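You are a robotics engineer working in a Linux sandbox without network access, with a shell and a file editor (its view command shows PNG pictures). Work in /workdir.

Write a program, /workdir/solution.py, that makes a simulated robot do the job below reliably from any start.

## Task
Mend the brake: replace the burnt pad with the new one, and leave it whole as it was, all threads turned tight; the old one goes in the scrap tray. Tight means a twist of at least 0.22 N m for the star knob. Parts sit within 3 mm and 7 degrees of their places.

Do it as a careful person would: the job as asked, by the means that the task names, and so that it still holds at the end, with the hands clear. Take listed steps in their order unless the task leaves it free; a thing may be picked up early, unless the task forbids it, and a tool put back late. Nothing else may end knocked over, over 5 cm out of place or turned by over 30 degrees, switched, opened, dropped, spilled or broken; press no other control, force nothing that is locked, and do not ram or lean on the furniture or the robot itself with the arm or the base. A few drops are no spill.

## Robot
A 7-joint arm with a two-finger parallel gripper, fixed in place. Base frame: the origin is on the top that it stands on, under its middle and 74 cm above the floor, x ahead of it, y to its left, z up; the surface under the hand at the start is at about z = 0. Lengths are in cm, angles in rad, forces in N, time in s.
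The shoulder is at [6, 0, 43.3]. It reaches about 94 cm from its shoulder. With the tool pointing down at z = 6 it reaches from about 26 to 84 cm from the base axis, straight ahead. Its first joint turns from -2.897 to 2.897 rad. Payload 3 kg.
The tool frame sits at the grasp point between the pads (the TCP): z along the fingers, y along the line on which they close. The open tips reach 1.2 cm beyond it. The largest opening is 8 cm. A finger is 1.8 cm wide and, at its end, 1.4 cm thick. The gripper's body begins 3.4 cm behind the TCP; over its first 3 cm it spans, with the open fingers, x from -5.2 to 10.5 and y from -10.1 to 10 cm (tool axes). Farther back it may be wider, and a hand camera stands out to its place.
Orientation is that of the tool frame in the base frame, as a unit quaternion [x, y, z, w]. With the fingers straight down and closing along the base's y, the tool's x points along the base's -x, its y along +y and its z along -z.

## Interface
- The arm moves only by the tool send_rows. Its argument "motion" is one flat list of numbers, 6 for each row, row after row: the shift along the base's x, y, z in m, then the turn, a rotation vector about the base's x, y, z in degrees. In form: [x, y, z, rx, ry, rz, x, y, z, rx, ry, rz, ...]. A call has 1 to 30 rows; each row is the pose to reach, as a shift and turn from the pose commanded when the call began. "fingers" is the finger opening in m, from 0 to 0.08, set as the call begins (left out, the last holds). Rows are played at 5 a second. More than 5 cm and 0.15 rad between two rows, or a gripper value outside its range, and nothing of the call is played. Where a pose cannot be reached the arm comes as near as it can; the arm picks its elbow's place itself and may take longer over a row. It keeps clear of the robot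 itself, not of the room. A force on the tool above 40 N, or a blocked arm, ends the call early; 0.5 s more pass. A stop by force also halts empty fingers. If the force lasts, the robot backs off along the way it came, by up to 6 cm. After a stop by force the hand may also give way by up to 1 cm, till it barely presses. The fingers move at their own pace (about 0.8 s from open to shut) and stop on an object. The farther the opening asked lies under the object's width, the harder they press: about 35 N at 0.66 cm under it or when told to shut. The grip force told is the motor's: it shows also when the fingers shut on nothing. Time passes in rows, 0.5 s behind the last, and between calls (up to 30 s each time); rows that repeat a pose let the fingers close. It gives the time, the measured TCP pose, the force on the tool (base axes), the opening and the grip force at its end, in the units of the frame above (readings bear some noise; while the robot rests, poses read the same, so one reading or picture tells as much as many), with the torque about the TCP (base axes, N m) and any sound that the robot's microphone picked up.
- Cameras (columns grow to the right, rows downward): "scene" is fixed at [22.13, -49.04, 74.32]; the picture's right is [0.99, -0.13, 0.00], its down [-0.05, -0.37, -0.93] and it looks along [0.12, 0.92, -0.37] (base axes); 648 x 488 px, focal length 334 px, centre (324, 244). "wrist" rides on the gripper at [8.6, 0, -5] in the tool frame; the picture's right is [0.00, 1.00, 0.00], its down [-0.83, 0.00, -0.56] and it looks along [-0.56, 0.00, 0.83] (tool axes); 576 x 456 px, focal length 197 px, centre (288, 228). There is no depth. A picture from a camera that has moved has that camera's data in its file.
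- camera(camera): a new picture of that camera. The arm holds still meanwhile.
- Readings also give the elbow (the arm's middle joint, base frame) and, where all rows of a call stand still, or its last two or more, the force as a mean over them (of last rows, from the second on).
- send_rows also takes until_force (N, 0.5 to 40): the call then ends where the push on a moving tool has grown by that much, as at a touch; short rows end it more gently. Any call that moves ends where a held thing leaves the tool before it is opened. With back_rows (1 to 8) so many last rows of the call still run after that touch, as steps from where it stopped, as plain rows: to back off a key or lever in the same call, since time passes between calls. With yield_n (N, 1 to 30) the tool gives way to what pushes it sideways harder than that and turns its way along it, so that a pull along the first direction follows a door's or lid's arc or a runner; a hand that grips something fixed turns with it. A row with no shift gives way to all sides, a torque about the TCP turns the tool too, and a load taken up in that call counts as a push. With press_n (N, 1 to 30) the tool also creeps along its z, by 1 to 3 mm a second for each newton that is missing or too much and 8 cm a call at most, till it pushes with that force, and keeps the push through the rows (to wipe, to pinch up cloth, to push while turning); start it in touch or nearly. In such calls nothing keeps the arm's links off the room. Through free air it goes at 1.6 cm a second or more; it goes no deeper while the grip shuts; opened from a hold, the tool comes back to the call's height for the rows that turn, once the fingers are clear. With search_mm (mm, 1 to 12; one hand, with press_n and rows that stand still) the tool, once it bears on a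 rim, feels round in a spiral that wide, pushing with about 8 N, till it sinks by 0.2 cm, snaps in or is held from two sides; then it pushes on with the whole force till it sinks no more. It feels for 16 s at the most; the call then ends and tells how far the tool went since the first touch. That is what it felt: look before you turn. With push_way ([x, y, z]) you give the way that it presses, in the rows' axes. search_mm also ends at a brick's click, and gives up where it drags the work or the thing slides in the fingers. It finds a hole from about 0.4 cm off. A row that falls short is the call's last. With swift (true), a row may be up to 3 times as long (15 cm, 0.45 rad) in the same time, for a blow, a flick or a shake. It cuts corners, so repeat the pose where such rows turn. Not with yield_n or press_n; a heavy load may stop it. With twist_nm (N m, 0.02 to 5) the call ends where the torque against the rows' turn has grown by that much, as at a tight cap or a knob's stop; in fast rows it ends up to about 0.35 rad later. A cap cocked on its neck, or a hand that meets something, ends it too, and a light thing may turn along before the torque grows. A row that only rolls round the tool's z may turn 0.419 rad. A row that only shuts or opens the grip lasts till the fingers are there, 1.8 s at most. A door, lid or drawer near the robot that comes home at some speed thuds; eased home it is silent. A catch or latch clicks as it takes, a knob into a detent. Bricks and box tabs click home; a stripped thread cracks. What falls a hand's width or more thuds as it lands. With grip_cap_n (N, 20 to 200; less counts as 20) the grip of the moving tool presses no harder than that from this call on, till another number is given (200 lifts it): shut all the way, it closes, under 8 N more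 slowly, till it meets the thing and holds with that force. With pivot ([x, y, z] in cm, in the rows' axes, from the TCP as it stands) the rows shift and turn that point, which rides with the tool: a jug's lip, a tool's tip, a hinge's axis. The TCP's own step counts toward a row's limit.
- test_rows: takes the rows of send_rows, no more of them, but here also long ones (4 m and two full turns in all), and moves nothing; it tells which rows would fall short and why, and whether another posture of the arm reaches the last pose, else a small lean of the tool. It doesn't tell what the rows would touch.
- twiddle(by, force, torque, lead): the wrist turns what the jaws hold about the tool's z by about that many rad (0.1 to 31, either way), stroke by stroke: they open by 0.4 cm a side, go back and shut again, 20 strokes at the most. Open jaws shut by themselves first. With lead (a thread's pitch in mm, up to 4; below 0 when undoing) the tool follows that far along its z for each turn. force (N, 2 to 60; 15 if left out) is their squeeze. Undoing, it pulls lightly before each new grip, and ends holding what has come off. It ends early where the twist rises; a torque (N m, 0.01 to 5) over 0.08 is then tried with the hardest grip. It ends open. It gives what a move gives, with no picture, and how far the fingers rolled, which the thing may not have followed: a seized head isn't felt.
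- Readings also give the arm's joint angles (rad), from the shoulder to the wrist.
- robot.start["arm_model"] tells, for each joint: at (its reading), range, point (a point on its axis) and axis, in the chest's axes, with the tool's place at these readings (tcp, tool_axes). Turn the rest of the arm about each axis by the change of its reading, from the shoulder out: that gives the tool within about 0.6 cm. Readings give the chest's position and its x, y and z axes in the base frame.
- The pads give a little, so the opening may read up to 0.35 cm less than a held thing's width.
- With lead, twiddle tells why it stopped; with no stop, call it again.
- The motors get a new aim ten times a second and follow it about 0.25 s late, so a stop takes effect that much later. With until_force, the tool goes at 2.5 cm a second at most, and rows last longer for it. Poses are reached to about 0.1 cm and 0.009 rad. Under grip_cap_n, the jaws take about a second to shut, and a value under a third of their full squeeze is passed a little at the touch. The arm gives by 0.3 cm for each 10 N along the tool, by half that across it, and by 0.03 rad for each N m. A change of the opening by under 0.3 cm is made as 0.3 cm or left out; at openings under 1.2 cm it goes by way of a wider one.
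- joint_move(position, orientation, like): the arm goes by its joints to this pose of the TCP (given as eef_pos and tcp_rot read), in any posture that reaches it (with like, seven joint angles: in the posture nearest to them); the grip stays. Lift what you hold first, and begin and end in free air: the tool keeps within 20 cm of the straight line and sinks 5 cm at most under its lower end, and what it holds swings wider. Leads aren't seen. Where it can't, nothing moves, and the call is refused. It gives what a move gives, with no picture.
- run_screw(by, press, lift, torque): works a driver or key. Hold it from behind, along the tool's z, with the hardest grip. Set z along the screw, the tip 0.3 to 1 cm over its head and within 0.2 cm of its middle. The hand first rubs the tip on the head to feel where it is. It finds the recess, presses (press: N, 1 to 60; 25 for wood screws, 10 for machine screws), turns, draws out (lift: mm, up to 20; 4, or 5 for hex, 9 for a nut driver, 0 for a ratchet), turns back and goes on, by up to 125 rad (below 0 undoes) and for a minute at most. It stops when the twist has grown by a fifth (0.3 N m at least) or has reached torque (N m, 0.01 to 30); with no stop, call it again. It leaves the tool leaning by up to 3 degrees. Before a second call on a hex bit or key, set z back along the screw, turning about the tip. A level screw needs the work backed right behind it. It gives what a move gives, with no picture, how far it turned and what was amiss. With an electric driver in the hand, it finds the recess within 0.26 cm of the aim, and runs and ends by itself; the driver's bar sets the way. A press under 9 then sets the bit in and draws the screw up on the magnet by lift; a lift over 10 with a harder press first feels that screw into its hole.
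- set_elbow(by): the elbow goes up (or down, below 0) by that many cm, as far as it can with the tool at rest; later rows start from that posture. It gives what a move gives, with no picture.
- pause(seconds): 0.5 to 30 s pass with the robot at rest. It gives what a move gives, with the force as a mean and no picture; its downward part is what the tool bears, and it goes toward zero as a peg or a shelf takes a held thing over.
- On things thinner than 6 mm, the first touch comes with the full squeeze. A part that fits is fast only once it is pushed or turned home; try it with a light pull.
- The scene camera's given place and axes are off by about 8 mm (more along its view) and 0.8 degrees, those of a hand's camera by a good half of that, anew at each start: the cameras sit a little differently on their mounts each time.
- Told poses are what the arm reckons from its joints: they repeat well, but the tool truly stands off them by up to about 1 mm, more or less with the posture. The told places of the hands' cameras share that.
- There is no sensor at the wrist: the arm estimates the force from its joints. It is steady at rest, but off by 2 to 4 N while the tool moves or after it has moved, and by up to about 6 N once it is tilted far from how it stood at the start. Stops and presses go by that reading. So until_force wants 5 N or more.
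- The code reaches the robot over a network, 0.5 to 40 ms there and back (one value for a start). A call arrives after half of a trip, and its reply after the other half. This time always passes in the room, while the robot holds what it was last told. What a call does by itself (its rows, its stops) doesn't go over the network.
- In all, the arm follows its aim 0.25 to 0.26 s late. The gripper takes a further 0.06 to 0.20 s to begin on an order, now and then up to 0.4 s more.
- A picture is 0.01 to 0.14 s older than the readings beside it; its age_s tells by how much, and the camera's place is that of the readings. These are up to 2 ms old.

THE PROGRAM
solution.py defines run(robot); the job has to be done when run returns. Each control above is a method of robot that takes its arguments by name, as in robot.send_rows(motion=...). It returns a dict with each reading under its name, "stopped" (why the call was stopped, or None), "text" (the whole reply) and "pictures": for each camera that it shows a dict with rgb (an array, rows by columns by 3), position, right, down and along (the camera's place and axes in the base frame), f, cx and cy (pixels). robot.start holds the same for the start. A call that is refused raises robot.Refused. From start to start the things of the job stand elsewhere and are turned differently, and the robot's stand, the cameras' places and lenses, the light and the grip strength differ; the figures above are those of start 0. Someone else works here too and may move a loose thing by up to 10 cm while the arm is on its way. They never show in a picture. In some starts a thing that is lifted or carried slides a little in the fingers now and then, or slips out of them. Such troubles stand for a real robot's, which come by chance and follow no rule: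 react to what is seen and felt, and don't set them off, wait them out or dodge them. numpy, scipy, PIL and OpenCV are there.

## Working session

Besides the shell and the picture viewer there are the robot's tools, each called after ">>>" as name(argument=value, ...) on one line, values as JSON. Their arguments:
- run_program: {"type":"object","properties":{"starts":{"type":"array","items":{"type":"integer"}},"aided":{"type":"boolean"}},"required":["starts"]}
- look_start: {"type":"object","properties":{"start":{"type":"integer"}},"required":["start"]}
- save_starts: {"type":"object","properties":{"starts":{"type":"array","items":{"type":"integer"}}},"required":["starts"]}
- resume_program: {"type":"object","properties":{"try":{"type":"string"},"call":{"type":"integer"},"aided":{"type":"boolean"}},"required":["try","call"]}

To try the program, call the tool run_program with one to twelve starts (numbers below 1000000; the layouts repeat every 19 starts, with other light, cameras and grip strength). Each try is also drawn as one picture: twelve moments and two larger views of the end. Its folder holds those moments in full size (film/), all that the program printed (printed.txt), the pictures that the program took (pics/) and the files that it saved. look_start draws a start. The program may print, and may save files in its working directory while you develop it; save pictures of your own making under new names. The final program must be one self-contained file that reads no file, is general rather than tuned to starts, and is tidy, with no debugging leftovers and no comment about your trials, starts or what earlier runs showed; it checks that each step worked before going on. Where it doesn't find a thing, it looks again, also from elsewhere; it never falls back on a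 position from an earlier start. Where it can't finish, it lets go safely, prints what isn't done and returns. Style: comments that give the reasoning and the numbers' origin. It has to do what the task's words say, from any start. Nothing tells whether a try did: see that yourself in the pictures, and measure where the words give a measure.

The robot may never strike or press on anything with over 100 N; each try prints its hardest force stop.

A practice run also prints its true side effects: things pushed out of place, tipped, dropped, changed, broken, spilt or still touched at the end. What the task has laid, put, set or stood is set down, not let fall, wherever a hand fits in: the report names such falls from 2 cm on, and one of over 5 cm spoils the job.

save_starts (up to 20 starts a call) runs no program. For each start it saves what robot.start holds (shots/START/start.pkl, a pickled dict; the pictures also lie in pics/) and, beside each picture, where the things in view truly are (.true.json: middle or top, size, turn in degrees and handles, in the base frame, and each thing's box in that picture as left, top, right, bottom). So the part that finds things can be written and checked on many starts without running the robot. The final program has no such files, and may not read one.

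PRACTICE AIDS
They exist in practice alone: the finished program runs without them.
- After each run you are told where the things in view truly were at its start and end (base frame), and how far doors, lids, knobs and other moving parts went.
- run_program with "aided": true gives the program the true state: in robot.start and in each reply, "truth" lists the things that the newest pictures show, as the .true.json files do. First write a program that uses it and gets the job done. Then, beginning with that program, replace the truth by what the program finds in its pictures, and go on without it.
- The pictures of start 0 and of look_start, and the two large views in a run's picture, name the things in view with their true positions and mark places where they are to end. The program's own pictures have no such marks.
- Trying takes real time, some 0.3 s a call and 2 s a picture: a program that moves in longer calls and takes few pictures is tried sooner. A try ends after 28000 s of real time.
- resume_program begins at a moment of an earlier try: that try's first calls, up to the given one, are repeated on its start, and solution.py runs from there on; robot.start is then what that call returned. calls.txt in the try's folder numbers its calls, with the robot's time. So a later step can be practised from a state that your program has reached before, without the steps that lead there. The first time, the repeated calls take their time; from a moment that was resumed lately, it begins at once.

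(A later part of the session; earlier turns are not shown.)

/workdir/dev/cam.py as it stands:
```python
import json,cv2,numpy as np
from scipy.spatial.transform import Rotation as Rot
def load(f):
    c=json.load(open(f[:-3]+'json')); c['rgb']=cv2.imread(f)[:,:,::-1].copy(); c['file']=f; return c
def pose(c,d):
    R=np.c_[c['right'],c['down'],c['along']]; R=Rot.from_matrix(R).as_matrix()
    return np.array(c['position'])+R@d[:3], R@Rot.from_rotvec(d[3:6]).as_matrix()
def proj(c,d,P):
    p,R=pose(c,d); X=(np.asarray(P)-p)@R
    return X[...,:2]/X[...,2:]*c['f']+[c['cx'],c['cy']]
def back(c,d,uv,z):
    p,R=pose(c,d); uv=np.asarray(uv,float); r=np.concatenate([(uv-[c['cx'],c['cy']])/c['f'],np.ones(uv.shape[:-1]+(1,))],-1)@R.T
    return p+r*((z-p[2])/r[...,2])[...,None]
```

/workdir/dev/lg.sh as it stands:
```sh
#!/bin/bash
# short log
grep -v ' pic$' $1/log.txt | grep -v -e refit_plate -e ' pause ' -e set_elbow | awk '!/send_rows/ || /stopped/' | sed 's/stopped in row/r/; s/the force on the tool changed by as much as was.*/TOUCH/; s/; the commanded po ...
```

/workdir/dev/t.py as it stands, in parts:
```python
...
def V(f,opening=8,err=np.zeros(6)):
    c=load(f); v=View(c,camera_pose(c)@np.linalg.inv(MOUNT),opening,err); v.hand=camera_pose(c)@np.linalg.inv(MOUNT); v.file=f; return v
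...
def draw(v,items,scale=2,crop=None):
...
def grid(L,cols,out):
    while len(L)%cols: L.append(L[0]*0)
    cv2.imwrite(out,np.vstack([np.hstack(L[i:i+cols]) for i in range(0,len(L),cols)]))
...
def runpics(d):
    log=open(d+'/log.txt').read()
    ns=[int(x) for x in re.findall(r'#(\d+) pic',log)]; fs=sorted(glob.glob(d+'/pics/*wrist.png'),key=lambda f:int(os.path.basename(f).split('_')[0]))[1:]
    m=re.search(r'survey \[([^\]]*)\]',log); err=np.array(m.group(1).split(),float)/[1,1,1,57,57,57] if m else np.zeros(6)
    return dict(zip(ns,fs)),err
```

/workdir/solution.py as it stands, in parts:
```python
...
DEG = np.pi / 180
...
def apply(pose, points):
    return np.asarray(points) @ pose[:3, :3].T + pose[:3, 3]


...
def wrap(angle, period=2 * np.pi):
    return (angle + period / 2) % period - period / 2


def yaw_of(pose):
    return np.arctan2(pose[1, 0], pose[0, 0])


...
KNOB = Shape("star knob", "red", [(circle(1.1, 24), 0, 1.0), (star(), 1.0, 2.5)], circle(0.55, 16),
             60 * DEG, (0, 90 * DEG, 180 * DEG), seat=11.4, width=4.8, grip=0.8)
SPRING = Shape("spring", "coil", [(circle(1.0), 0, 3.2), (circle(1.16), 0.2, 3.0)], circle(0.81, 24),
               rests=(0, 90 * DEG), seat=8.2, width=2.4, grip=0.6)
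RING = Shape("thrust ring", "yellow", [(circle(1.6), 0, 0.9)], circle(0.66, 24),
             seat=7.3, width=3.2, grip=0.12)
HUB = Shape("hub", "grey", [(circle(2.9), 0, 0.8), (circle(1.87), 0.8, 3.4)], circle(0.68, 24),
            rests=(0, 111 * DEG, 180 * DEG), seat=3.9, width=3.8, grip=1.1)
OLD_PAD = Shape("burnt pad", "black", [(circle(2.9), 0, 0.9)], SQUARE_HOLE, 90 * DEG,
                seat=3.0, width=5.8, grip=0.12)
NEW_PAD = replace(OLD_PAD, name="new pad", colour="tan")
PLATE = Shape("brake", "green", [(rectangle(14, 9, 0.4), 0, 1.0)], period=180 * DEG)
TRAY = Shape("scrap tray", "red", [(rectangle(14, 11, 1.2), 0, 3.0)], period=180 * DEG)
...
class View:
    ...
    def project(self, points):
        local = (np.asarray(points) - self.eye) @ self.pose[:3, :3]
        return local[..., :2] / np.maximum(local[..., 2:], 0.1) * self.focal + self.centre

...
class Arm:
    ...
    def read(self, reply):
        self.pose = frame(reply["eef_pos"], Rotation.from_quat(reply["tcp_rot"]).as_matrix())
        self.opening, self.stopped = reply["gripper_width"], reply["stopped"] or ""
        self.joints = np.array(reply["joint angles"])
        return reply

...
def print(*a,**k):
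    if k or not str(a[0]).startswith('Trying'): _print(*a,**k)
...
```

>>> run_program(starts=[0,3,11,14], aided=true)

```text
start 0: the program ran to its end; ended at 853 s after 286 calls; force stops 0; side effects: none; picture: runs/023_start0/film.png
truly, at the start (base frame, cm): new pad middle [28.4, 62.7, 0.5], turned 165.0 degrees; brake hub middle [15.5, 55.0, 5.6], turned -90.0 degrees; brass thrust ring middle [15.5, 55.0, 7.7], turned -90.0 degrees; yellow spring middle [15.5, 55.0, 9.8], turned -90.0 degrees; star knob middle [15.5, 55.0, 12.6], turned -90.0 degrees; burnt pad middle [15.5, 55.0, 3.4], turned -90.0 degrees; scrap tray top [20.0, 28.0, 0.3], turned 90.0 degrees; scrap tray middle [20.0, 28.0, 1.5], turned -90.0 degrees; trial roll middle [59.0, 0.0, 4.9], turned -60.0 degrees
truly, at the end (base frame, cm): brake hub middle [15.5, 55.0, 5.6], turned 16.0 degrees; yellow spring middle [15.5, 55.0, 9.8], turned -91.0 degrees; star knob middle [15.5, 55.0, 12.6], turned -142.0 degrees; burnt pad middle [20.0, 28.0, 0.9], turned 75.0 degrees; scrap tray top [20.0, 28.0, 0.3], turned 90.0 degrees; scrap tray middle [20.0, 28.0, 1.5], turned -90.0 degrees; leaflet middle [50.7, 76.3, 13.3], turned -104.0 degrees
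The brake is mended.

start 3: the program ran to its end; ended at 2721 s after 1563 calls; force stops 0; side effects: brk hub is still touched; picture: runs/023_start3/film.png
truly, at the start (base frame, cm): new pad middle [27.9, 44.3, 0.5], turned 109.0 degrees; brake hub middle [10.5, 50.0, 5.6], turned -90.0 degrees; brass thrust ring middle [10.5, 50.0, 7.7], turned -90.0 degrees; yellow spring middle [10.5, 50.0, 9.8], turned -90.0 degrees; star knob middle [10.5, 50.0, 12.6], turned -90.0 degrees; burnt pad middle [10.5, 50.0, 3.4], turned -90.0 degrees; scrap tray top [15.0, 23.0, 0.3], turned 90.0 degrees; scrap tray middle [15.0, 23.0, 1.5], turned -90.0 degrees
truly, at the end (base frame, cm): new pad middle [10.4, 49.9, 3.5], turned 90.0 degrees; brake hub middle [10.4, 50.3, 15.8], turned -89.0 degrees; brass thrust ring middle [40.2, 38.2, 0.5], turned -90.0 degrees; yellow spring middle [-2.1, 38.4, 1.6], turned -90.0 degrees; star knob middle [-3.5, 51.8, 1.3], turned -111.0 degrees; burnt pad middle [14.9, 26.0, 0.9], turned -122.0 degrees; scrap tray top [14.9, 23.0, 0.3], turned 90.0 degrees; scrap tray middle [14.9, 23.0, 1.5], turned -90.0 degrees; leaflet middle [29.8, 85.1, 13.3], turned -91.0 degrees
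Not done: the hub is not on the brake; the thrust ring is not on the brake; the spring is not on the brake; the star knob is not on the brake; the knob is not tight

start 11: the program ran to its end; ended at 703 s after 526 calls; force stops 0; side effects: none; picture: runs/023_start11/film.png
truly, at the start (base frame, cm): new pad middle [66.9, -4.5, 0.5], turned -175.0 degrees; brake hub middle [45.0, -10.5, 5.6], turned -180.0 degrees; brass thrust ring middle [45.0, -10.5, 7.7], turned -180.0 degrees; yellow spring middle [45.0, -10.5, 9.8], turned -180.0 degrees; star knob middle [45.0, -10.5, 12.6], turned -180.0 degrees; burnt pad middle [45.0, -10.5, 3.4], turned -180.0 degrees; scrap tray top [18.0, -15.0, 0.3], turned 0.0 degrees
truly, at the end (base frame, cm): new pad middle [66.9, -4.5, 0.5], turned -175.0 degrees; brake hub middle [18.5, -33.4, 1.7], turned -179.0 degrees; brass thrust ring middle [40.1, 2.7, 0.5], turned -179.0 degrees; yellow spring middle [59.6, -1.9, 1.6], turned 180.0 degrees; star knob middle [53.4, 4.4, 1.3], turned 150.0 degrees; burnt pad middle [18.6, -15.8, 0.9], turned 0.0 degrees; scrap tray top [18.0, -15.0, 0.3], turned 0.0 degrees; scrap tray middle [18.0, -15.0, 1.5], turned 180.0 degrees
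Not done: the new pad is not on the brake; the hub is not on the brake; the thrust ring is not on the brake; the spring is not on the brake; the star knob is not on the brake; the knob is not tight

start 14: the program ran to its end; ended at 1501 s after 919 calls; force stops 0; side effects: none; picture: runs/023_start14/film.png
truly, at the start (base frame, cm): new pad middle [30.4, 18.6, 0.5], turned -138.0 degrees; brake hub middle [55.0, 15.5, 5.6], turned 0.0 degrees; brass thrust ring middle [55.0, 15.5, 7.7], turned 0.0 degrees; yellow spring middle [55.0, 15.5, 9.8], turned 0.0 degrees; star knob middle [55.0, 15.5, 12.6], turned 0.0 degrees; burnt pad middle [55.0, 15.5, 3.4], turned 0.0 degrees; scrap tray top [82.0, 20.0, 0.3], turned 180.0 degrees
truly, at the end (base frame, cm): new pad middle [30.4, 18.6, 0.5], turned -138.0 degrees; brake hub middle [55.0, 15.5, 5.6], turned 0.0 degrees; brass thrust ring middle [55.0, 15.5, 7.8], turned 0.0 degrees; yellow spring middle [64.4, 1.3, 1.6], turned -1.0 degrees; star knob middle [55.1, 1.6, 1.3], turned -178.0 degrees; burnt pad middle [55.0, 15.5, 3.5], turned 0.0 degrees; scrap tray top [82.0, 20.0, 0.3], turned 180.0 degrees; scrap tray middle [82.0, 20.0, 1.5], turned 0.0 degrees; leaflet middle [40.4, 50.2, 13.3], turned 18.0 degrees
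Not done: the burnt pad is still on the brake
```

```bash
cd /workdir; for s in 0 3 11 14; do echo == $s; grep TROUBLE runs/023_start$s/log.txt | cut -c1-80 | sort | uniq -c; done; dev/lg.sh runs/023_start0 | grep -v -e '^   choose' -e confirm | sed -n '2,200p'
```

```text
== 0
== 3
      1 TROUBLE the hub does not go down the spindle (last support 0.72)
      1 TROUBLE the hub does not go down the spindle (last support 0.73)
      2 TROUBLE the hub does not go down the spindle (last support 0.76)
      1 TROUBLE the hub does not go down the spindle (last support 0.77)
      1 TROUBLE the hub does not go down the spindle (last support 0.78)
      1 TROUBLE the hub does not go down the spindle (last support 0.80)
      4 TROUBLE the hub does not go down the spindle (last support 0.82)
      2 TROUBLE the hub does not go down the spindle (last support 0.83)
      5 TROUBLE the hub does not go down the spindle (last support 0.84)
      1 TROUBLE the hub does not go down the spindle (last support 0.85)
      2 TROUBLE the hub does not go down the spindle (last support 0.86)
      2 TROUBLE the hub does not go down the spindle (last support 0.87)
      1 TROUBLE the new pad does not go down the spindle (last support 0.84)
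      1 TROUBLE the new pad does not go down the spindle (last support 0.97)
== 11
     25 TROUBLE there is no clear stance within reach (last support 0.37)
== 14
      1 TROUBLE stopped in row 8: the held thing left the tool; the commanded pose is no
      1 TROUBLE the thrust ring was not found (last support 0.19)
      1 TROUBLE the thrust ring was not found (last support 0.21)
      1 TROUBLE the thrust ring was not found (last support 0.22)
      2 TROUBLE the thrust ring was not found (last support 0.23)
      2 TROUBLE the thrust ring was not found (last support 0.24)
      1 TROUBLE the thrust ring was not found (last support 0.26)
      5 TROUBLE the thrust ring was not found (last support 0.27)
      2 TROUBLE the thrust ring was not found (last support 0.28)
      4 TROUBLE the thrust ring was not found (last support 0.29)
      1 TROUBLE the thrust ring was not found (last support 0.30)
      1 TROUBLE the thrust ring was not found (last support 0.31)
      1 TROUBLE the thrust ring was not found (last support 0.32)
      1 TROUBLE the thrust ring was not found (last support 0.33)
      1 TROUBLE the thrust ring was not found (last support 0.35)
   survey [ 0.18  0.22  0.02 -0.23  0.18  0.18] plate [15.5  54.96  0.  ] y89.9 t0.0 tray [20.21 27.78  0.  ] y90.2 t0.0 ['[28.52 62.58  0.  ] y-14.7 
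unscrew
   #39 twiddle t124 [15.53, 55.01, 13.61] F [1.5, 0.8, -0.2] w 7.14 0.0 -15.359  [ 0.47  0.88  0.9   2.08 -1.08  0.75 -3.33]
   #40 twiddle t188 [15.5, 55.05, 13.87] F [0.8, 0.1, -1.3] w 7.14 0.0 -12.566  [ 0.44  0.9   0.94  2.07 -1.09  0.78 -3.33]
   #41 twiddle t251 [15.6, 54.94, 14.67] F [0.7, -0.3, -2.0] w 4.74 24.2 -12.566 it has come off its thread and is still held [ 0.42  0.89  0.96  2.08
park
   refit_hold star knob [ 1.46 53.96  7.35] y125.0 t1.9 in-tool [-0.03  0.06  1.84] lp -1.6 s0.86 TRUE [1.6, 53.9, 7.4] y-115.0 t1
   #53 send_rows t274 [1.49, 54.05, 1.84] F [0.2, -0.8, 1.9] w 4.74 34.9  r 9: TOUCH
   lower -0.04
slide_off spring
   lower -0.02
park
   refit_hold spring [ 5.03 41.45  7.5 ] y90.0 t0.2 in-tool [-1.42  0.03  1.57] lp 47.6 s0.77 TRUE [5.1, 41.5, 7.6] y-90.0 t0
   #71 send_rows t305 [4.86, 41.69, 2.02] F [-0.2, 0.7, -0.9] w 2.3 35.2  r 8: TOUCH
   lower -0.09
slide_off thrust ring
   lower 0.04
park
   refit_hold thrust ring [40.62 35.42  6.29] y89.8 t1.1 in-tool [-1.23  0.06  1.43] lp 49.6 s0.87 TRUE [40.7, 35.4, 6.5] y-90.0 t0
   #90 send_rows t340 [40.51, 35.65, 1.65] F [0.6, 0.3, 0.4] w 3.07 34.8  r 9: TOUCH
   lower -0.27
slide_off hub
   lower 0.02
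park
   refit_hold hub [27.09 42.64  7.66] y59.8 t0.3 in-tool [-1.86  0.05  1.97] lp 47.7 s0.80 TRUE [27.1, 42.6, 7.8] y-120.0 t0
   #110 send_rows t379 [27.04, 42.93, 2.61] F [0.4, 1.0, -4.4] w 3.78 34.9  r 8: TOUCH
   lower -0.11
slide_off burnt pad
   lower 0.01
park
   refit_hold burnt pad [35.34 26.17  6.41] y-30.1 t1.2 in-tool [-1.14  0.03  1.34] lp 49.5 s0.89 TRUE [35.2, 26.1, 6.5] y150.0 t0
   #130 send_rows t419 [35.54, 26.33, 1.6] F [3.1, -1.4, 0.3] w 5.7 34.7  r 9: TOUCH
   lower -0.21
scrap
pick burnt pad
   lower 0.04
   refit_hold burnt pad [20.52 27.88 13.58] y-106.8 t1.1 in-tool [-1.    0.06  1.57] lp 21.2 s0.65 TRUE [20.2, 27.8, 13.8] y74.0 t0
   #151 send_rows t455 [19.84, 28.08, 1.99] F [0.4, 0.4, 0.7] w 5.66 34.9  r 9: TOUCH
   lower -0.19
pick new pad
   lower 0.04
thread
   refit_hold new pad [ 4.69 57.17 14.47] y-2.2 t0.6 in-tool [-1.2   0.02  1.41] lp 49.1 s0.90 TRUE [4.7, 57.2, 14.7] y178.0 t1
   has_slid False s0.90 TRUE [15.5, 55.0, 14.6] y180.0 t1
   #175 send_rows t500 [15.25, 55.02, 4.63] F [-1.3, 0.6, 1.7] w 5.66 35.1  r 16: TOUCH
   lower -0.26
pick hub
   lower -0.02
thread
   refit_hold hub [ 7.07 61.9  15.84] y-164.7 t0.5 in-tool [-1.72  0.05  2.05] lp 47.3 s0.80 TRUE [7.1, 61.9, 15.9] y16.0 t0
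   has_slid False s0.85 TRUE [15.5, 55.0, 15.8] y16.0 t0
   #201 send_rows t549 [15.18, 55.24, 6.68] F [-0.1, 2.8, -3.7] w 3.78 35.0  r 12: TOUCH
   lower 0.10
pick thrust ring
   lower 0.03
thread
   refit_hold thrust ring [ 6.97 62.01 14.49] y89.7 t1.8 in-tool [-1.19  0.06  1.38] lp 49.7 s0.92 TRUE [7.0, 62.0, 14.7] y-90.0 t0
   has_slid False s0.92 TRUE [15.6, 55.0, 14.5] y-89.0 t0
   #227 send_rows t593 [15.29, 55.25, 8.93] F [-0.2, 1.3, 1.2] w 3.07 35.1  r 16: TOUCH
   lower -0.23
pick spring
   lower 0.08
thread
   refit_hold spring [ 6.99 62.04 15.74] y89.9 t0.2 in-tool [-1.53  0.03  1.7 ] lp 47.7 s0.83 TRUE [7.1, 62.0, 15.8] y-90.0 t0
   has_slid False s0.37 TRUE [15.5, 54.9, 15.6] y-90.0 t0
   #251 send_rows t629 [15.3, 55.16, 10.36] F [0.7, 1.6, -0.2] w 2.3 34.8  r 15: TOUCH
   lower -0.12
pick star knob
   lower 0.01
thread
   refit_hold star knob [ 8.97 64.03 15.49] y124.3 t1.1 in-tool [-0.18  0.06  2.01] lp -1.0 s0.95 TRUE [9.0, 64.0, 15.5] y-115.0 t0
   has_slid False s0.97 TRUE [15.5, 55.0, 15.2] y-115.0 t0
   #273 send_rows t659 [15.54, 54.94, 14.33] F [0.9, 0.1, 0.2] w 4.7 35.6  r 9: TOUCH
   lower 0.00
tighten
   #274 twiddle t727 [15.53, 54.98, 13.9] F [-0.1, -0.1, -0.6] w 7.14 0.1 18.675  [ 1.54  0.55 -0.13  2.17  0.17  0.42  2.07]
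   #275 twiddle t794 [15.49, 54.99, 13.49] F [-0.4, 0.4, -0.2] w 7.14 0.0 15.708  [ 1.52  0.56 -0.11  2.15  0.15  0.44  2.09]
   #276 twiddle t831 [15.45, 55.03, 13.32] F [-0.1, 0.5, -1.0] w 7.14 0.1 3.648 the twist at the wrist rose to the torque asked for [ 0.83  0.66  0.53
   #277 twiddle t845 [15.51, 55.01, 13.3] F [1.5, -1.5, -0.8] w 7.14 0.0 0.017 the twist at the wrist rose to the torque asked for [ 0.84  0.65  0.52 
END cpu 19
```

```bash
cd /workdir; grep -v ' pic$' runs/023_start3/log.txt | sed 's/stopped in row/r/; s/the force on the tool changed by as much as was.*/TOUCH/' | cut -c1-150 | awk '/^scrap/{p=1} p' | grep -v -e pause -e set_elbow -e confirm | sed -n '1,130p'
```

```text
scrap
pick burnt pad
   choose [ 0.35 67.38  1.62] tw115 yaw-150 p40 cost 0.34 (best 0.34) via z7
   #134 send_rows t439 [0.12, 67.17, 6.61] F [1.5, -2.0, 0.6] w 7.79 0.0   
   #138 send_rows t443 [0.31, 67.36, 2.06] F [0.7, -2.6, 0.3] w 7.79 0.0   
   #139 send_rows t445 [0.31, 67.49, 1.71] F [0.8, -2.1, 0.9] w 7.79 0.0   
   lower 0.09
   #141 send_rows t447 [0.31, 67.49, 1.71] F [0.8, -1.9, 0.9] w 5.64 37.9   [ 1.64  1.1   0.12  1.51 -1.37  0.76 -0.83]
   choose [15.   25.83  2.82] tw18 yaw89 p40 cost 5.87 (best 5.87) via z16
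   refit_hold burnt pad [14.87 25.96 14.34] y59.0 t1.1 in-tool [-1.13  0.13  1.57] lp 40.9 s0.83 TRUE [15.0, 25.8, 14.6] y-121.0 t0
   #148 send_rows t465 [14.86, 26.16, 3.56] F [-0.5, -2.8, 0.5] w 5.64 37.6   
   #149 send_rows t467 [14.93, 26.16, 2.62] F [-0.1, -0.9, -0.1] w 5.64 37.5   
   lower -0.47
   #150 send_rows t468 [14.93, 26.16, 2.61] F [-0.2, -0.3, -0.2] w 6.32 0.0   
pick new pad
   choose [28.11 44.54  1.59] tw-34 yaw30 p48 cost 0.41 (best 0.41) via z8
   #154 send_rows t472 [14.87, 26.19, 7.62] F [0.5, 0.0, -1.3] w 7.85 0.0   
   #158 send_rows t478 [28.01, 44.61, 2.05] F [-0.9, -3.4, -2.0] w 7.85 0.1   
   #159 send_rows t480 [28.13, 44.68, 1.61] F [-2.0, -2.2, -2.9] w 7.85 0.1   
   lower 0.02
   #161 send_rows t482 [28.16, 44.63, 1.64] F [-1.2, -2.1, -3.5] w 5.64 37.7   [0.94 1.05 0.05 1.59 0.3  1.28 0.25]
thread
   choose [10.02 50.01  4.66] tw107 yaw-168 p48 cost 2.74 (best 2.74) via z16
   refit_plate [10.42 50.03  0.  ] y90.0 t0.0 s0.95
   refit_hold new pad [-0.47 47.75 14.43] y179.4 t0.4 in-tool [-1.02  0.14  1.53] lp 47.4 s0.78 TRUE [-0.4, 47.8, 14.6] y-89.0 t0
   has_slid False s0.92 TRUE [10.5, 50.0, 14.6] y-88.0 t1
   #171 send_rows t502 [10.0, 50.12, 13.79] F [-1.3, -1.6, 0.4] w 5.64 37.7   
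   #172 send_rows t507 [10.0, 50.04, 6.11] F [-2.2, -1.6, -0.3] w 5.64 38.0   
   #173 send_rows t510 [10.03, 50.05, 5.2] F [-1.2, -0.6, -0.9] w 5.64 38.5  r 11: TOUCH
   lower 0.39
   refit_plate [10.42 50.03  0.  ] y89.9 t0.0 s0.95
   refit_hold new pad [-0.47 47.71 14.41] y179.2 t0.4 in-tool [-1.05  0.14  1.55] lp 47.4 s0.85 TRUE [-0.4, 47.7, 14.7] y-88.0 t1
   has_slid False s0.88 TRUE [10.5, 50.1, 14.6] y-88.0 t1
   #181 send_rows t525 [9.98, 50.04, 13.87] F [-1.0, -1.7, 0.4] w 5.64 38.3   
   #182 send_rows t530 [9.92, 50.06, 6.18] F [-0.9, -0.8, 0.0] w 5.64 38.2   
   #183 send_rows t533 [10.0, 50.07, 5.19] F [0.4, -1.8, 0.7] w 5.64 39.0  r 11: TOUCH
   lower 0.34
   refit_plate [10.42 50.    0.  ] y89.8 t0.0 s0.95
   refit_hold new pad [-0.46 47.66 14.44] y179.0 t0.9 in-tool [-1.04  0.15  1.55] lp 47.0 s0.83 TRUE [-0.4, 47.7, 14.7] y-88.0 t1
   has_slid False s0.89 TRUE [10.5, 50.0, 14.6] y-88.0 t2
   #191 send_rows t548 [9.95, 50.06, 13.82] F [-0.5, -0.6, 1.0] w 5.64 37.6   
   #192 send_rows t553 [10.0, 50.06, 6.18] F [-0.6, -0.4, 1.9] w 5.64 38.0   
   #193 send_rows t556 [9.99, 50.06, 5.22] F [-0.3, -1.7, 2.1] w 5.64 37.7  r 11: TOUCH
   lower 0.36
   refit_plate [10.42 50.03  0.  ] y89.8 t0.0 s0.95
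   refit_hold new pad [-0.42 47.65 14.4 ] y178.2 t0.5 in-tool [-1.04  0.14  1.55] lp 46.9 s0.86 TRUE [-0.4, 47.6, 14.6] y-89.0 t1
   has_slid False s0.84 TRUE [10.5, 50.1, 14.6] y-87.0 t2
   #201 send_rows t571 [9.98, 50.03, 13.86] F [-0.6, -0.1, 1.1] w 5.64 38.3   
   #202 send_rows t576 [9.87, 50.04, 6.15] F [0.5, -2.4, -0.2] w 5.64 38.0   
   #203 send_rows t578 [9.95, 50.08, 5.21] F [-0.3, -1.3, 1.5] w 5.64 37.6  r 10: TOUCH
   lower 0.34
TROUBLE the new pad does not go down the spindle (last support 0.84)
recover
park
   choose [28.38 42.03  1.83] tw72 yaw134 p47 cost 1.71 (best 1.71) via z16
   refit_hold new pad [28.4  41.82  6.34] y121.7 t0.8 in-tool [-1.08  0.15  1.54] lp 47.4 s0.95 TRUE [28.6, 41.8, 6.6] y-147.0 t1
   #210 send_rows t595 [28.51, 41.86, 2.45] F [-0.1, -2.1, 0.3] w 5.64 37.8   
   #211 send_rows t597 [28.4, 41.93, 1.66] F [-0.6, -1.6, 1.0] w 5.64 37.9  r 9: TOUCH
   lower -0.21
   #212 send_rows t599 [28.41, 41.92, 1.66] F [-0.2, -1.8, 0.6] w 7.17 0.1   
pick new pad
   choose [28.26 41.92  1.59] tw73 yaw135 p48 cost 0.18 (best 0.18) via z7
   #216 send_rows t602 [28.42, 42.0, 6.68] F [-0.8, -0.4, 1.5] w 7.75 0.1   
   #220 send_rows t606 [28.16, 41.94, 2.11] F [-0.9, -0.4, 0.0] w 7.75 0.1   
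   #221 send_rows t608 [28.31, 41.91, 1.6] F [0.1, 0.9, 1.1] w 7.75 0.0   
   lower 0.01
   #223 send_rows t610 [28.31, 41.92, 1.62] F [0.0, 0.7, 1.6] w 5.64 38.7   [ 1.22  0.91  0.07  1.94 -0.94  1.03 -0.27]
thread
   choose [10.35 50.28  4.63] tw19 yaw104 p48 cost 2.36 (best 2.36) via z32
   refit_plate [10.31 50.11  0.  ] y89.9 t0.0 s0.73
   refit_hold new pad [ 7.6  60.58 14.56] y91.3 t1.9 in-tool [-0.95  0.16  1.52] lp 49.8 s0.95 TRUE [7.7, 60.5, 14.7] y-177.0 t1
   has_slid False s0.96 TRUE [10.4, 50.0, 14.6] y-179.0 t1
   #233 send_rows t630 [10.33, 50.6, 13.81] F [-1.2, -1.0, 0.6] w 5.64 37.5   
   #234 send_rows t635 [10.32, 50.68, 6.1] F [-0.3, 0.6, -0.3] w 5.64 38.5   
   #235 send_rows t637 [10.37, 50.61, 5.16] F [0.2, -0.4, 1.1] w 5.64 38.2  r 11: TOUCH
   lower 0.35
   refit_plate [10.32 50.18  0.  ] y90.0 t0.0 s0.71
   refit_hold new pad [ 7.64 60.59 14.49] y90.9 t3.3 in-tool [-0.96  0.15  1.53] lp 51.5 s0.94 TRUE [7.8, 60.5, 14.7] y-178.0 t1
   has_slid False s0.96 TRUE [10.4, 50.1, 14.6] y-179.0 t4
   #243 send_rows t654 [10.35, 50.84, 13.62] F [0.1, -1.7, 0.1] w 5.64 37.5   
   #244 send_rows t659 [10.29, 50.84, 6.04] F [-0.7, -1.3, 0.4] w 5.64 37.7   
   #245 send_rows t662 [10.36, 50.72, 5.12] F [-2.0, -1.1, 0.8] w 5.64 37.4  r 11: TOUCH
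   lower 0.42
   refit_plate [10.29 50.13  0.  ] y90.1 t0.0 s0.73
   refit_hold new pad [ 7.53 60.59 14.51] y91.0 t4.1 in-tool [-0.96  0.15  1.53] lp 51.8 s0.94 TRUE [7.7, 60.5, 14.7] y-178.0 t0
   has_slid False s0.94 TRUE [10.4, 50.0, 14.6] y-179.0 t4
   #253 send_rows t679 [10.32, 50.7, 13.71] F [-0.2, -0.7, -0.1] w 5.64 37.8   
   #254 send_rows t684 [10.35, 50.78, 5.97] F [-1.0, -0.8, -0.4] w 5.64 38.1   
   #255 send_rows t687 [10.31, 50.76, 5.12] F [0.8, -2.0, 0.4] w 5.64 38.1  r 10: TOUCH
   lower 0.42
   refit_plate [10.3  50.16  0.  ] y89.9 t0.0 s0.71
   refit_hold new pad [ 7.56 60.56 14.44] y91.2 t4.3 in-tool [-0.97  0.15  1.53] lp 52.1 s0.94 TRUE [7.7, 60.5, 14.7] y-178.0 t1
   has_slid False s0.97 TRUE [10.4, 50.1, 14.6] y-179.0 t4
   #263 send_rows t704 [10.22, 50.75, 13.73] F [-1.5, 0.6, -0.4] w 5.64 37.9   
   #264 send_rows t709 [10.41, 50.81, 6.0] F [-0.6, -0.2, -0.1] w 5.64 38.0   
   #265 send_rows t711 [10.37, 50.78, 5.09] F [-1.5, -1.7, -1.3] w 5.64 37.7  r 11: TOUCH
   lower 0.38
TROUBLE the new pad does not go down the spindle (last support 0.97)
recover
park
   choose [26.09 42.92  1.71] tw-22 yaw43 p52 cost 1.82 (best 1.82) via z28
   refit_hold new pad [25.57 42.72  6.44] y30.3 t1.0 in-tool [-0.94  0.17  1.53] lp 52.7 s0.91 TRUE [25.6, 42.6, 6.6] y121.0 t4
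   #274 send_rows t732 [26.1, 42.74, 2.22] F [-2.4, -0.7, -2.3] w 5.64 38.2   
   #275 send_rows t734 [26.07, 42.85, 1.76] F [-1.4, -2.2, -0.8] w 5.64 38.3  r 7: TOUCH
   lower 0.04
   #276 send_rows t736 [26.07, 42.85, 1.76] F [-1.2, -2.1, -0.9] w 7.14 0.1   
pick new pad
   choose [25.82 42.78  1.59] tw-35 yaw30 p48 cost 0.41 (best 0.41) via z7
   #280 send_rows t739 [26.06, 42.88, 6.76] F [-1.8, -1.5, -3.3] w 7.85 0.1   
   #284 send_rows t744 [25.85, 42.79, 2.11] F [-2.7, -1.4, 0.5] w 7.85 0.1   
   #285 send_rows t745 [25.9, 42.81, 1.6] F [-2.5, -2.6, -0.6] w 7.85 0.1   
   lower 0.01
   #287 send_rows t748 [25.9, 42.81, 1.59] F [-2.4, -2.5, -0.7] w 5.64 37.8   [ 1.12  1.01 -0.12  1.7   0.48  1.26  0.14]
thread
   choose [10.64 50.15  4.6 ] tw-86 yaw-1 p48 cost 0.83 (best 0.83) via z16
   refit_plate [10.34 50.14  0.  ] y89.9 t0.0 s0.87
   refit_hold new pad [21.22 50.06 14.5 ] y-0.6 t1.8 in-tool [-0.97  0.14  1.46] lp 49.6 s0.91 TRUE [21.2, 49.9, 14.7] y90.0 t0
   has_slid False s0.91 TRUE [10.3, 50.0, 14.6] y90.0 t0
   #296 send_rows t761 [10.75, 50.04, 13.86] F [-1.3, -1.9, -2.6] w 5.64 38.0   
   #297 send_rows t766 [10.76, 50.02, 6.02] F [-0.5, -2.1, -1.8] w 5.64 38.3   
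   #298 send_rows t769 [10.84, 49.95, 4.57] F [0.9, -2.3, -1.2] w 5.64 37.4  r 15: TOUCH
   lower -0.20
   #299 send_rows t771 [10.84, 49.95, 4.56] F [0.1, -2.6, -1.6] w 7.14 0.0   
pick hub
   choose [33.51 28.35  2.57] tw89 yaw135 p48 cost 0.00 (best 0.00) via z16
   #304 send_rows t775 [10.79, 49.96, 16.02] F [0.4, -3.0, -1.8] w 7.75 0.1   
   #309 send_rows t787 [33.46, 28.36, 3.09] F [0.2, 0.0, 3.1] w 7.75 0.1   
   #310 send_rows t789 [33.48, 28.37, 2.57] F [-0.2, 0.1, 1.8] w 7.75 0.0   
   lower -0.00
   #312 send_rows t792 [33.53, 28.32, 2.58] F [-0.1, -0.2, 0.9] w 3.74 37.8   [ 1.33  0.79 -0.26  2.3  -1.06  0.7  -0.2 ]
```

```bash
cd /workdir; grep -v ' pic$' runs/023_start3/log.txt | sed 's/stopped in row/r/; s/the force on the tool changed by as much as was.*/TOUCH/' | cut -c1-150 | awk '/^scrap/{p=1} p' | grep -v -e pause -e set_elbow -e confirm | sed -n '131,160p'; grep 'has_slid' runs/023_start3/log.txt | sed -n '10,200p' | awk '{print $2,$5,$6,$7,$9}' | sort | uniq -c; grep 'choose.* 6\.[45]' runs/023_start3/log.txt | cut -c1-80 | awk '{print $5,$6,$7,$8,$9}' | sort | uniq -c
```

```text
thread
   choose [10.16 50.32  6.48] tw50 yaw135 p48 cost 0.00 (best 0.00) via z17
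   refit_plate [10.33 50.12  0.  ] y90.3 t0.0 s0.84
   refit_hold hub [ 2.5  57.81 15.75] y89.6 t0.7 in-tool [-1.67  0.17  2.11] lp 47.2 s0.85 TRUE [2.7, 57.7, 15.9] y-90.0 t0
   has_slid False s0.84 TRUE [10.4, 50.1, 15.7] y-91.0 t0
   #323 send_rows t811 [10.18, 50.53, 15.23] F [-0.6, 0.9, -2.7] w 3.74 38.4  r 7: TOUCH
   refit_plate [10.37 50.12  0.  ] y90.4 t0.0 s0.81
   refit_hold hub [ 2.43 57.84 15.74] y89.4 t0.6 in-tool [-1.68  0.18  2.11] lp 47.4 s0.84 TRUE [2.6, 57.8, 15.9] y-90.0 t0
   has_slid False s0.85 TRUE [10.5, 50.1, 15.8] y-90.0 t0
   #331 send_rows t822 [10.14, 50.52, 15.19] F [-1.1, 0.0, -1.4] w 3.74 37.6  r 7: TOUCH
   refit_plate [10.34 50.11  0.  ] y90.1 t0.0 s0.84
   refit_hold hub [ 2.43 57.85 15.78] y89.5 t1.0 in-tool [-1.68  0.17  2.11] lp 47.2 s0.81 TRUE [2.6, 57.8, 15.9] y-90.0 t0
   has_slid False s0.86 TRUE [10.5, 50.1, 15.8] y-90.0 t0
   #339 send_rows t834 [10.16, 50.49, 14.68] F [0.2, -2.2, -2.2] w 3.74 37.2   
   #340 send_rows t836 [10.14, 50.47, 13.06] F [0.6, -1.4, -0.5] w 3.74 37.6  r 7: TOUCH
   lower 6.46
   refit_plate [10.32 50.08  0.  ] y90.3 t0.0 s0.82
   refit_hold hub [ 2.45 57.83 15.79] y89.5 t0.9 in-tool [-1.66  0.18  2.12] lp 47.1 s0.82 TRUE [2.6, 57.8, 15.9] y-90.0 t1
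   has_slid False s0.82 TRUE [10.5, 50.0, 15.7] y-90.0 t1
   #348 send_rows t849 [10.13, 50.5, 15.17] F [-0.3, 0.6, -3.6] w 3.74 37.5  r 8: TOUCH
TROUBLE the hub does not go down the spindle (last support 0.82)
recover
park
   choose [28.3  42.11  2.66] tw73 yaw135 p47 cost 1.09 (best 1.09) via z19
   refit_hold hub [28.41 41.87  7.59] y89.5 t0.3 in-tool [-1.69  0.15  2.14] lp 46.7 s0.86 TRUE [28.6, 41.8, 7.7] y-90.0 t1
   #355 send_rows t862 [28.45, 41.95, 3.27] F [0.7, -0.6, -3.1] w 3.74 38.0   
   #356 send_rows t865 [28.34, 42.07, 2.61] F [-0.2, -0.1, -3.7] w 3.74 37.6  r 10: TOUCH
   lower -0.10
   #357 send_rows t866 [28.35, 42.07, 2.61] F [-0.1, -0.4, -0.8] w 5.24 0.1   
pick hub
      5 False [10.4, 50.0, 15.8] t0
      1 False [10.4, 50.0, 15.8] t1
      2 False [10.4, 50.0, 15.9] t0
      1 False [10.4, 50.1, 15.7] t0
      1 False [10.4, 50.1, 15.8] t0
      3 False [10.4, 50.1, 15.8] t1
      3 False [10.4, 50.1, 15.9] t0
      1 False [10.4, 50.1, 15.9] t1
      1 False [10.4, 50.1, 16.0] t1
      1 False [10.5, 50.0, 15.7] t1
      9 False [10.5, 50.0, 15.8] t0
      8 False [10.5, 50.0, 15.9] t0
      5 False [10.5, 50.0, 15.9] t1
     15 False [10.5, 50.1, 15.8] t0
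      7 False [10.5, 50.1, 15.8] t1
     17 False [10.5, 50.1, 15.9] t0
      7 False [10.5, 50.1, 15.9] t1
      1 False [10.5, 50.2, 15.8] t1
      1 False [10.5, 50.2, 15.9] t0
      1 False [10.6, 50.0, 15.9] t0
      1 False [10.6, 50.1, 15.8] t0
      1 False [10.6, 50.1, 15.9] t0
      2 ] tw50 yaw135 p48 cost
     22 tw50 yaw135 p48 cost 0.00
```

```bash
cd /workdir; sed -n '170,174p;319,324p' runs/023_start3/calls.txt; cat > dev/x1.py <<'E'
import numpy as np
def show(r,l=''):
    print(l,'t',r['time'],r['eef_pos'],'F',r['contact_force'],'T',r['wrist_torque'],'w',r['gripper_width'],'|',r['stopped'],'|',{k:v for k,v in r.items() if k not in('time','eef_pos','contact_force','wrist_torque','gripper_width','stopped','text','tcp_rot','pictures','joint angles','elbow','chest position','chest axes','gripper_force','truth')})
def tr(robot,n):
    r=robot.camera(camera='wrist'); print([ (t['centre'],t['yaw'],t['tilt']) for t in r['truth'] if t['name']==n])
def run(robot):
    show(robot.start); tr(robot,'brake hub')
    r=robot.send_rows(motion=[0.]*12,press_n=8,search_mm=3,push_way=[0,0,-1]); show(r); tr(robot,'brake hub')
    r=robot.send_rows(motion=[0.]*12,press_n=8,search_mm=3,push_way=[0,0,-1]); show(r); tr(robot,'brake hub')
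E
cp dev/x1.py solution.py
```

```text
170 499.6 s send_rows
171 502.1 s send_rows
172 506.8 s send_rows
173 509.5 s send_rows
174 514.2 s send_rows
319 805.7 s send_rows
320 805.7 s camera
321 807.1 s send_rows
322 809.0 s send_rows
323 810.9 s send_rows
324 812.2 s send_rows
```

>>> resume_program(try="023_start3", call=323, aided=true)

```text
start 3: the program ran to its end; ended at 825 s after 5 calls; force stops 0; side effects: brk hub is still touched; picture: runs/024_start3/film.png
truly, at the start (base frame, cm): new pad middle [27.9, 44.3, 0.5], turned 109.0 degrees; brake hub middle [10.5, 50.0, 5.6], turned -90.0 degrees; brass thrust ring middle [10.5, 50.0, 7.7], turned -90.0 degrees; yellow spring middle [10.5, 50.0, 9.8], turned -90.0 degrees; star knob middle [10.5, 50.0, 12.6], turned -90.0 degrees; burnt pad middle [10.5, 50.0, 3.4], turned -90.0 degrees; scrap tray top [15.0, 23.0, 0.3], turned 90.0 degrees; scrap tray middle [15.0, 23.0, 1.5], turned -90.0 degrees
truly, at the end (base frame, cm): new pad middle [10.4, 50.0, 3.5], turned 90.0 degrees; brake hub middle [10.5, 50.0, 5.6], turned -90.0 degrees; brass thrust ring middle [40.2, 38.2, 0.5], turned -90.0 degrees; yellow spring middle [-2.1, 38.4, 1.6], turned -90.0 degrees; star knob middle [-3.5, 51.8, 1.3], turned -111.0 degrees; burnt pad middle [14.9, 26.0, 0.9], turned -122.0 degrees; scrap tray top [14.9, 23.0, 0.3], turned 90.0 degrees; scrap tray middle [14.9, 23.0, 1.5], turned -90.0 degrees; leaflet middle [29.8, 85.1, 13.3], turned -91.0 degrees
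 t 810.9 [10.18, 50.54, 15.24] F [-0.6, 0.9, -2.7] T [-0.02, -0.21, -0.16] w 3.74 | stopped in row 7: the force on the tool changed by as much as was asked; the commanded pose now lies on the row's line, as far along as the tool got | {"joints allow a turn about the tool's z of": [2.618, -3.491], 'stopped in row 7': "the force on the tool changed by as much as was asked; the commanded pose now lies on the row's line, as far along as the tool got", 'arm_model': {'at': [0.79762, -0.38607, 0.01518, 2.58763, 0.0075, 0.93986, 0.80687], 'range': [[-2.86234, 2.86234], [-1.72788, 1.72788], [-2.86234, 2.86234], [0.10472, 3.03687], [-2.86234, 2.86234], [-0.57596, 3.12414], [-3.64774, 2.07694]], 'point': [[6.0, 0.0, 0.0], [6.0, 0.0, 0.0], [-2.31, -8.52, 29.28], [2.94, -2.96, 32.38], [27.69, 23.01, 16.4], [27.69, 23.01, 16.4], [33.77, 29.37, 5.7]], 'axis': [[0.0, 0.0, 1.0], [-0.7158, 0.6984, 0.0], [-0.263, -0.2695, 0.9264], [-0.7255, 0.6882, -0.0057], [0.5582, 0.5836, -0.5898], [-0.7225, 0.6914, 0.0004], [-0.0002, 0.0003, -1.0]], 'slides': [False, False, False, False, False, False, False], 'tcp': [33.77, 29.37, -4.3], 'tool_axes': [[-1.0, -0.0006, 0.0002], [-0.0006, 1.0, 0.0003], [-0.0002, 0.0003, -1.0]]}}
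[([10.4, 50.2, 14.3], -90.0, 0)]
 t 819.5 [10.22, 50.32, 7.16] F [-0.7, -1.8, -2.6] T [0.2, -0.21, 0.06] w 3.74 | None | {'mean force': [-0.59, -0.84, -1.86], "joints allow a turn about the tool's z of": [2.618, -3.491], 'the tool went since the first touch': [0.05, -0.21, -8.02]}
[([10.5, 50.0, 6.3], -90.0, 0)]
 t 825.1 [10.22, 50.25, 6.5] F [-3.4, 2.3, -3.9] T [0.04, -0.38, -0.2] w 3.74 | stopped in row 2: it sank and bears again, or is held from two sides; the commanded pose is now the measured one | {'mean force': [-1.38, -2.4, 3.45], "joints allow a turn about the tool's z of": [2.618, -3.491], 'the tool went since the first touch': [0.02, -0.1, 0.01], 'stopped in row 2': 'it sank and bears again, or is held from two sides; the commanded pose is now the measured one'}
[([10.5, 50.0, 5.6], -90.0, 0)]
```

```bash
cd /workdir; cat >> dev/t.py <<'E'
SH={s.name:s for s in (KNOB,SPRING,RING,HUB,OLD_PAD,NEW_PAD,PLATE,TRAY)}
def fits(d,by=None,shape=None):
    P,_=runpics(d)
    for f in pickle.load(open(d+'/fits.pkl','rb')):
        if (by is None or f['by'] in by) and (shape is None or f['shape'] in shape):
            f['V']=lambda f=f:[V(P[n],o,e) for n,o,e in f['views']]; f['sh']=SH[f['shape']]; f['n']=f['views'][-1][0]; yield f
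def crop(v,sh,po,half=50,scale=5,mask=False):
    c=v.project(apply(po,sh.middle)); c=np.int32(np.clip(c,half,[576-half,456-half]))
    box=(c[0]-half,c[1]-half,c[0]+half,c[1]+half); a=draw(v,[(sh,po)],scale,box)
    if not mask: return a
    r=v.rgb; v.rgb=np.dstack([v.colours[sh.colour]*200.]*3); b=draw(v,[(sh,po)],scale,box); v.rgb=r; return np.vstack([a,b])
E
cat > /tmp/a.py <<'E'
exec(open('/workdir/dev/t.py').read())
L=[]
for d in ('runs/023_start3','runs/023_start0'):
  for k,f in enumerate(fits(d,['refit_hold'],['new pad'])):
    v=f['V']()[0]; print(f['n'],'%.1f %.1f'%(wrap(yaw_of(f['pose']),np.pi/2)/DEG,wrap(f['truth']['yaw'],90)))
    if k in(0,2,5): L.append(crop(v,f['sh'],f['pose'],60,4,True))
grid(L,4,'/tmp/m.png')
E
python3 /tmp/a.py; cat > dev/x2.py <<'E'
import numpy as np
def show(r,l=''):
    print(l,'t',r['time'],r['eef_pos'],'F',r['contact_force'],'T',r['wrist_torque'],'w',r['gripper_width'],'|',r['stopped'],'|',r.get('the tool went since the first touch'))
def tr(robot,n):
    r=robot.camera(camera='wrist'); print([ (t['centre'],t['yaw'],t['tilt']) for t in r['truth'] if t['name']==n])
def run(robot):
    show(robot.start); tr(robot,'new pad')
    r=robot.send_rows(motion=[0.]*12,press_n=8,search_mm=3,push_way=[0,0,-1]); show(r); tr(robot,'new pad')
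    r=robot.send_rows(motion=[0.]*12,press_n=8,search_mm=3,push_way=[0,0,-1]); show(r); tr(robot,'new pad')
E
cp dev/x2.py solution.py
```

```text
166 -0.6 1.0
176 -0.8 2.0
186 -1.0 2.0
196 -1.8 1.0
209 31.7 33.0
228 1.3 3.0
238 0.9 2.0
248 1.0 2.0
258 1.2 2.0
273 30.3 31.0
291 -0.6 0.0
168 -2.2 -2.0
```

>>> resume_program(try="023_start3", call=193, aided=true)

```text
start 3: the program ran to its end; ended at 575 s after 5 calls; force stops 0; side effects: brk pad is still touched; picture: runs/025_start3/film.png
truly, at the start (base frame, cm): new pad middle [27.9, 44.3, 0.5], turned 109.0 degrees; brake hub middle [10.5, 50.0, 5.6], turned -90.0 degrees; brass thrust ring middle [10.5, 50.0, 7.7], turned -90.0 degrees; yellow spring middle [10.5, 50.0, 9.8], turned -90.0 degrees; star knob middle [10.5, 50.0, 12.6], turned -90.0 degrees; burnt pad middle [10.5, 50.0, 3.4], turned -90.0 degrees; scrap tray top [15.0, 23.0, 0.3], turned 90.0 degrees; scrap tray middle [15.0, 23.0, 1.5], turned -90.0 degrees
truly, at the end (base frame, cm): new pad middle [10.5, 49.9, 3.5], turned -90.0 degrees; brake hub middle [33.8, 28.1, 1.7], turned -90.0 degrees; brass thrust ring middle [40.2, 38.2, 0.5], turned -90.0 degrees; yellow spring middle [-2.1, 38.4, 1.6], turned -90.0 degrees; star knob middle [-3.5, 51.8, 1.3], turned -111.0 degrees; burnt pad middle [14.9, 26.0, 0.9], turned -122.0 degrees; scrap tray top [14.9, 23.0, 0.3], turned 90.0 degrees; scrap tray middle [14.9, 23.0, 1.5], turned -90.0 degrees; leaflet middle [29.8, 85.1, 13.3], turned -91.0 degrees
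 t 555.6 [9.98, 50.06, 5.22] F [-0.3, -1.7, 2.1] T [0.1, 0.05, 0.15] w 5.64 | stopped in row 11: the force on the tool changed by as much as was asked; the commanded pose now lies on the row's line, as far along as the tool got | None
[([10.3, 50.1, 4.0], -87.0, 2)]
 t 561.1 [10.11, 49.97, 4.62] F [-0.1, -0.5, 2.8] T [0.21, 0.17, 0.0] w 5.64 | stopped in row 2: it sank and bears again, or is held from two sides; the commanded pose is now the measured one | [0.14, -0.07, -0.55]
[([10.4, 50.0, 3.5], -89.0, 0)]
 t 575.3 [10.19, 49.91, 4.61] F [-0.8, 1.0, 2.3] T [0.04, 0.02, -0.2] w 5.64 | stopped in row 2: it sank and bears again, or is held from two sides; the commanded pose is now the measured one | [0.1, -0.08, 0.0]
[([10.5, 49.9, 3.5], -90.0, 0)]
```

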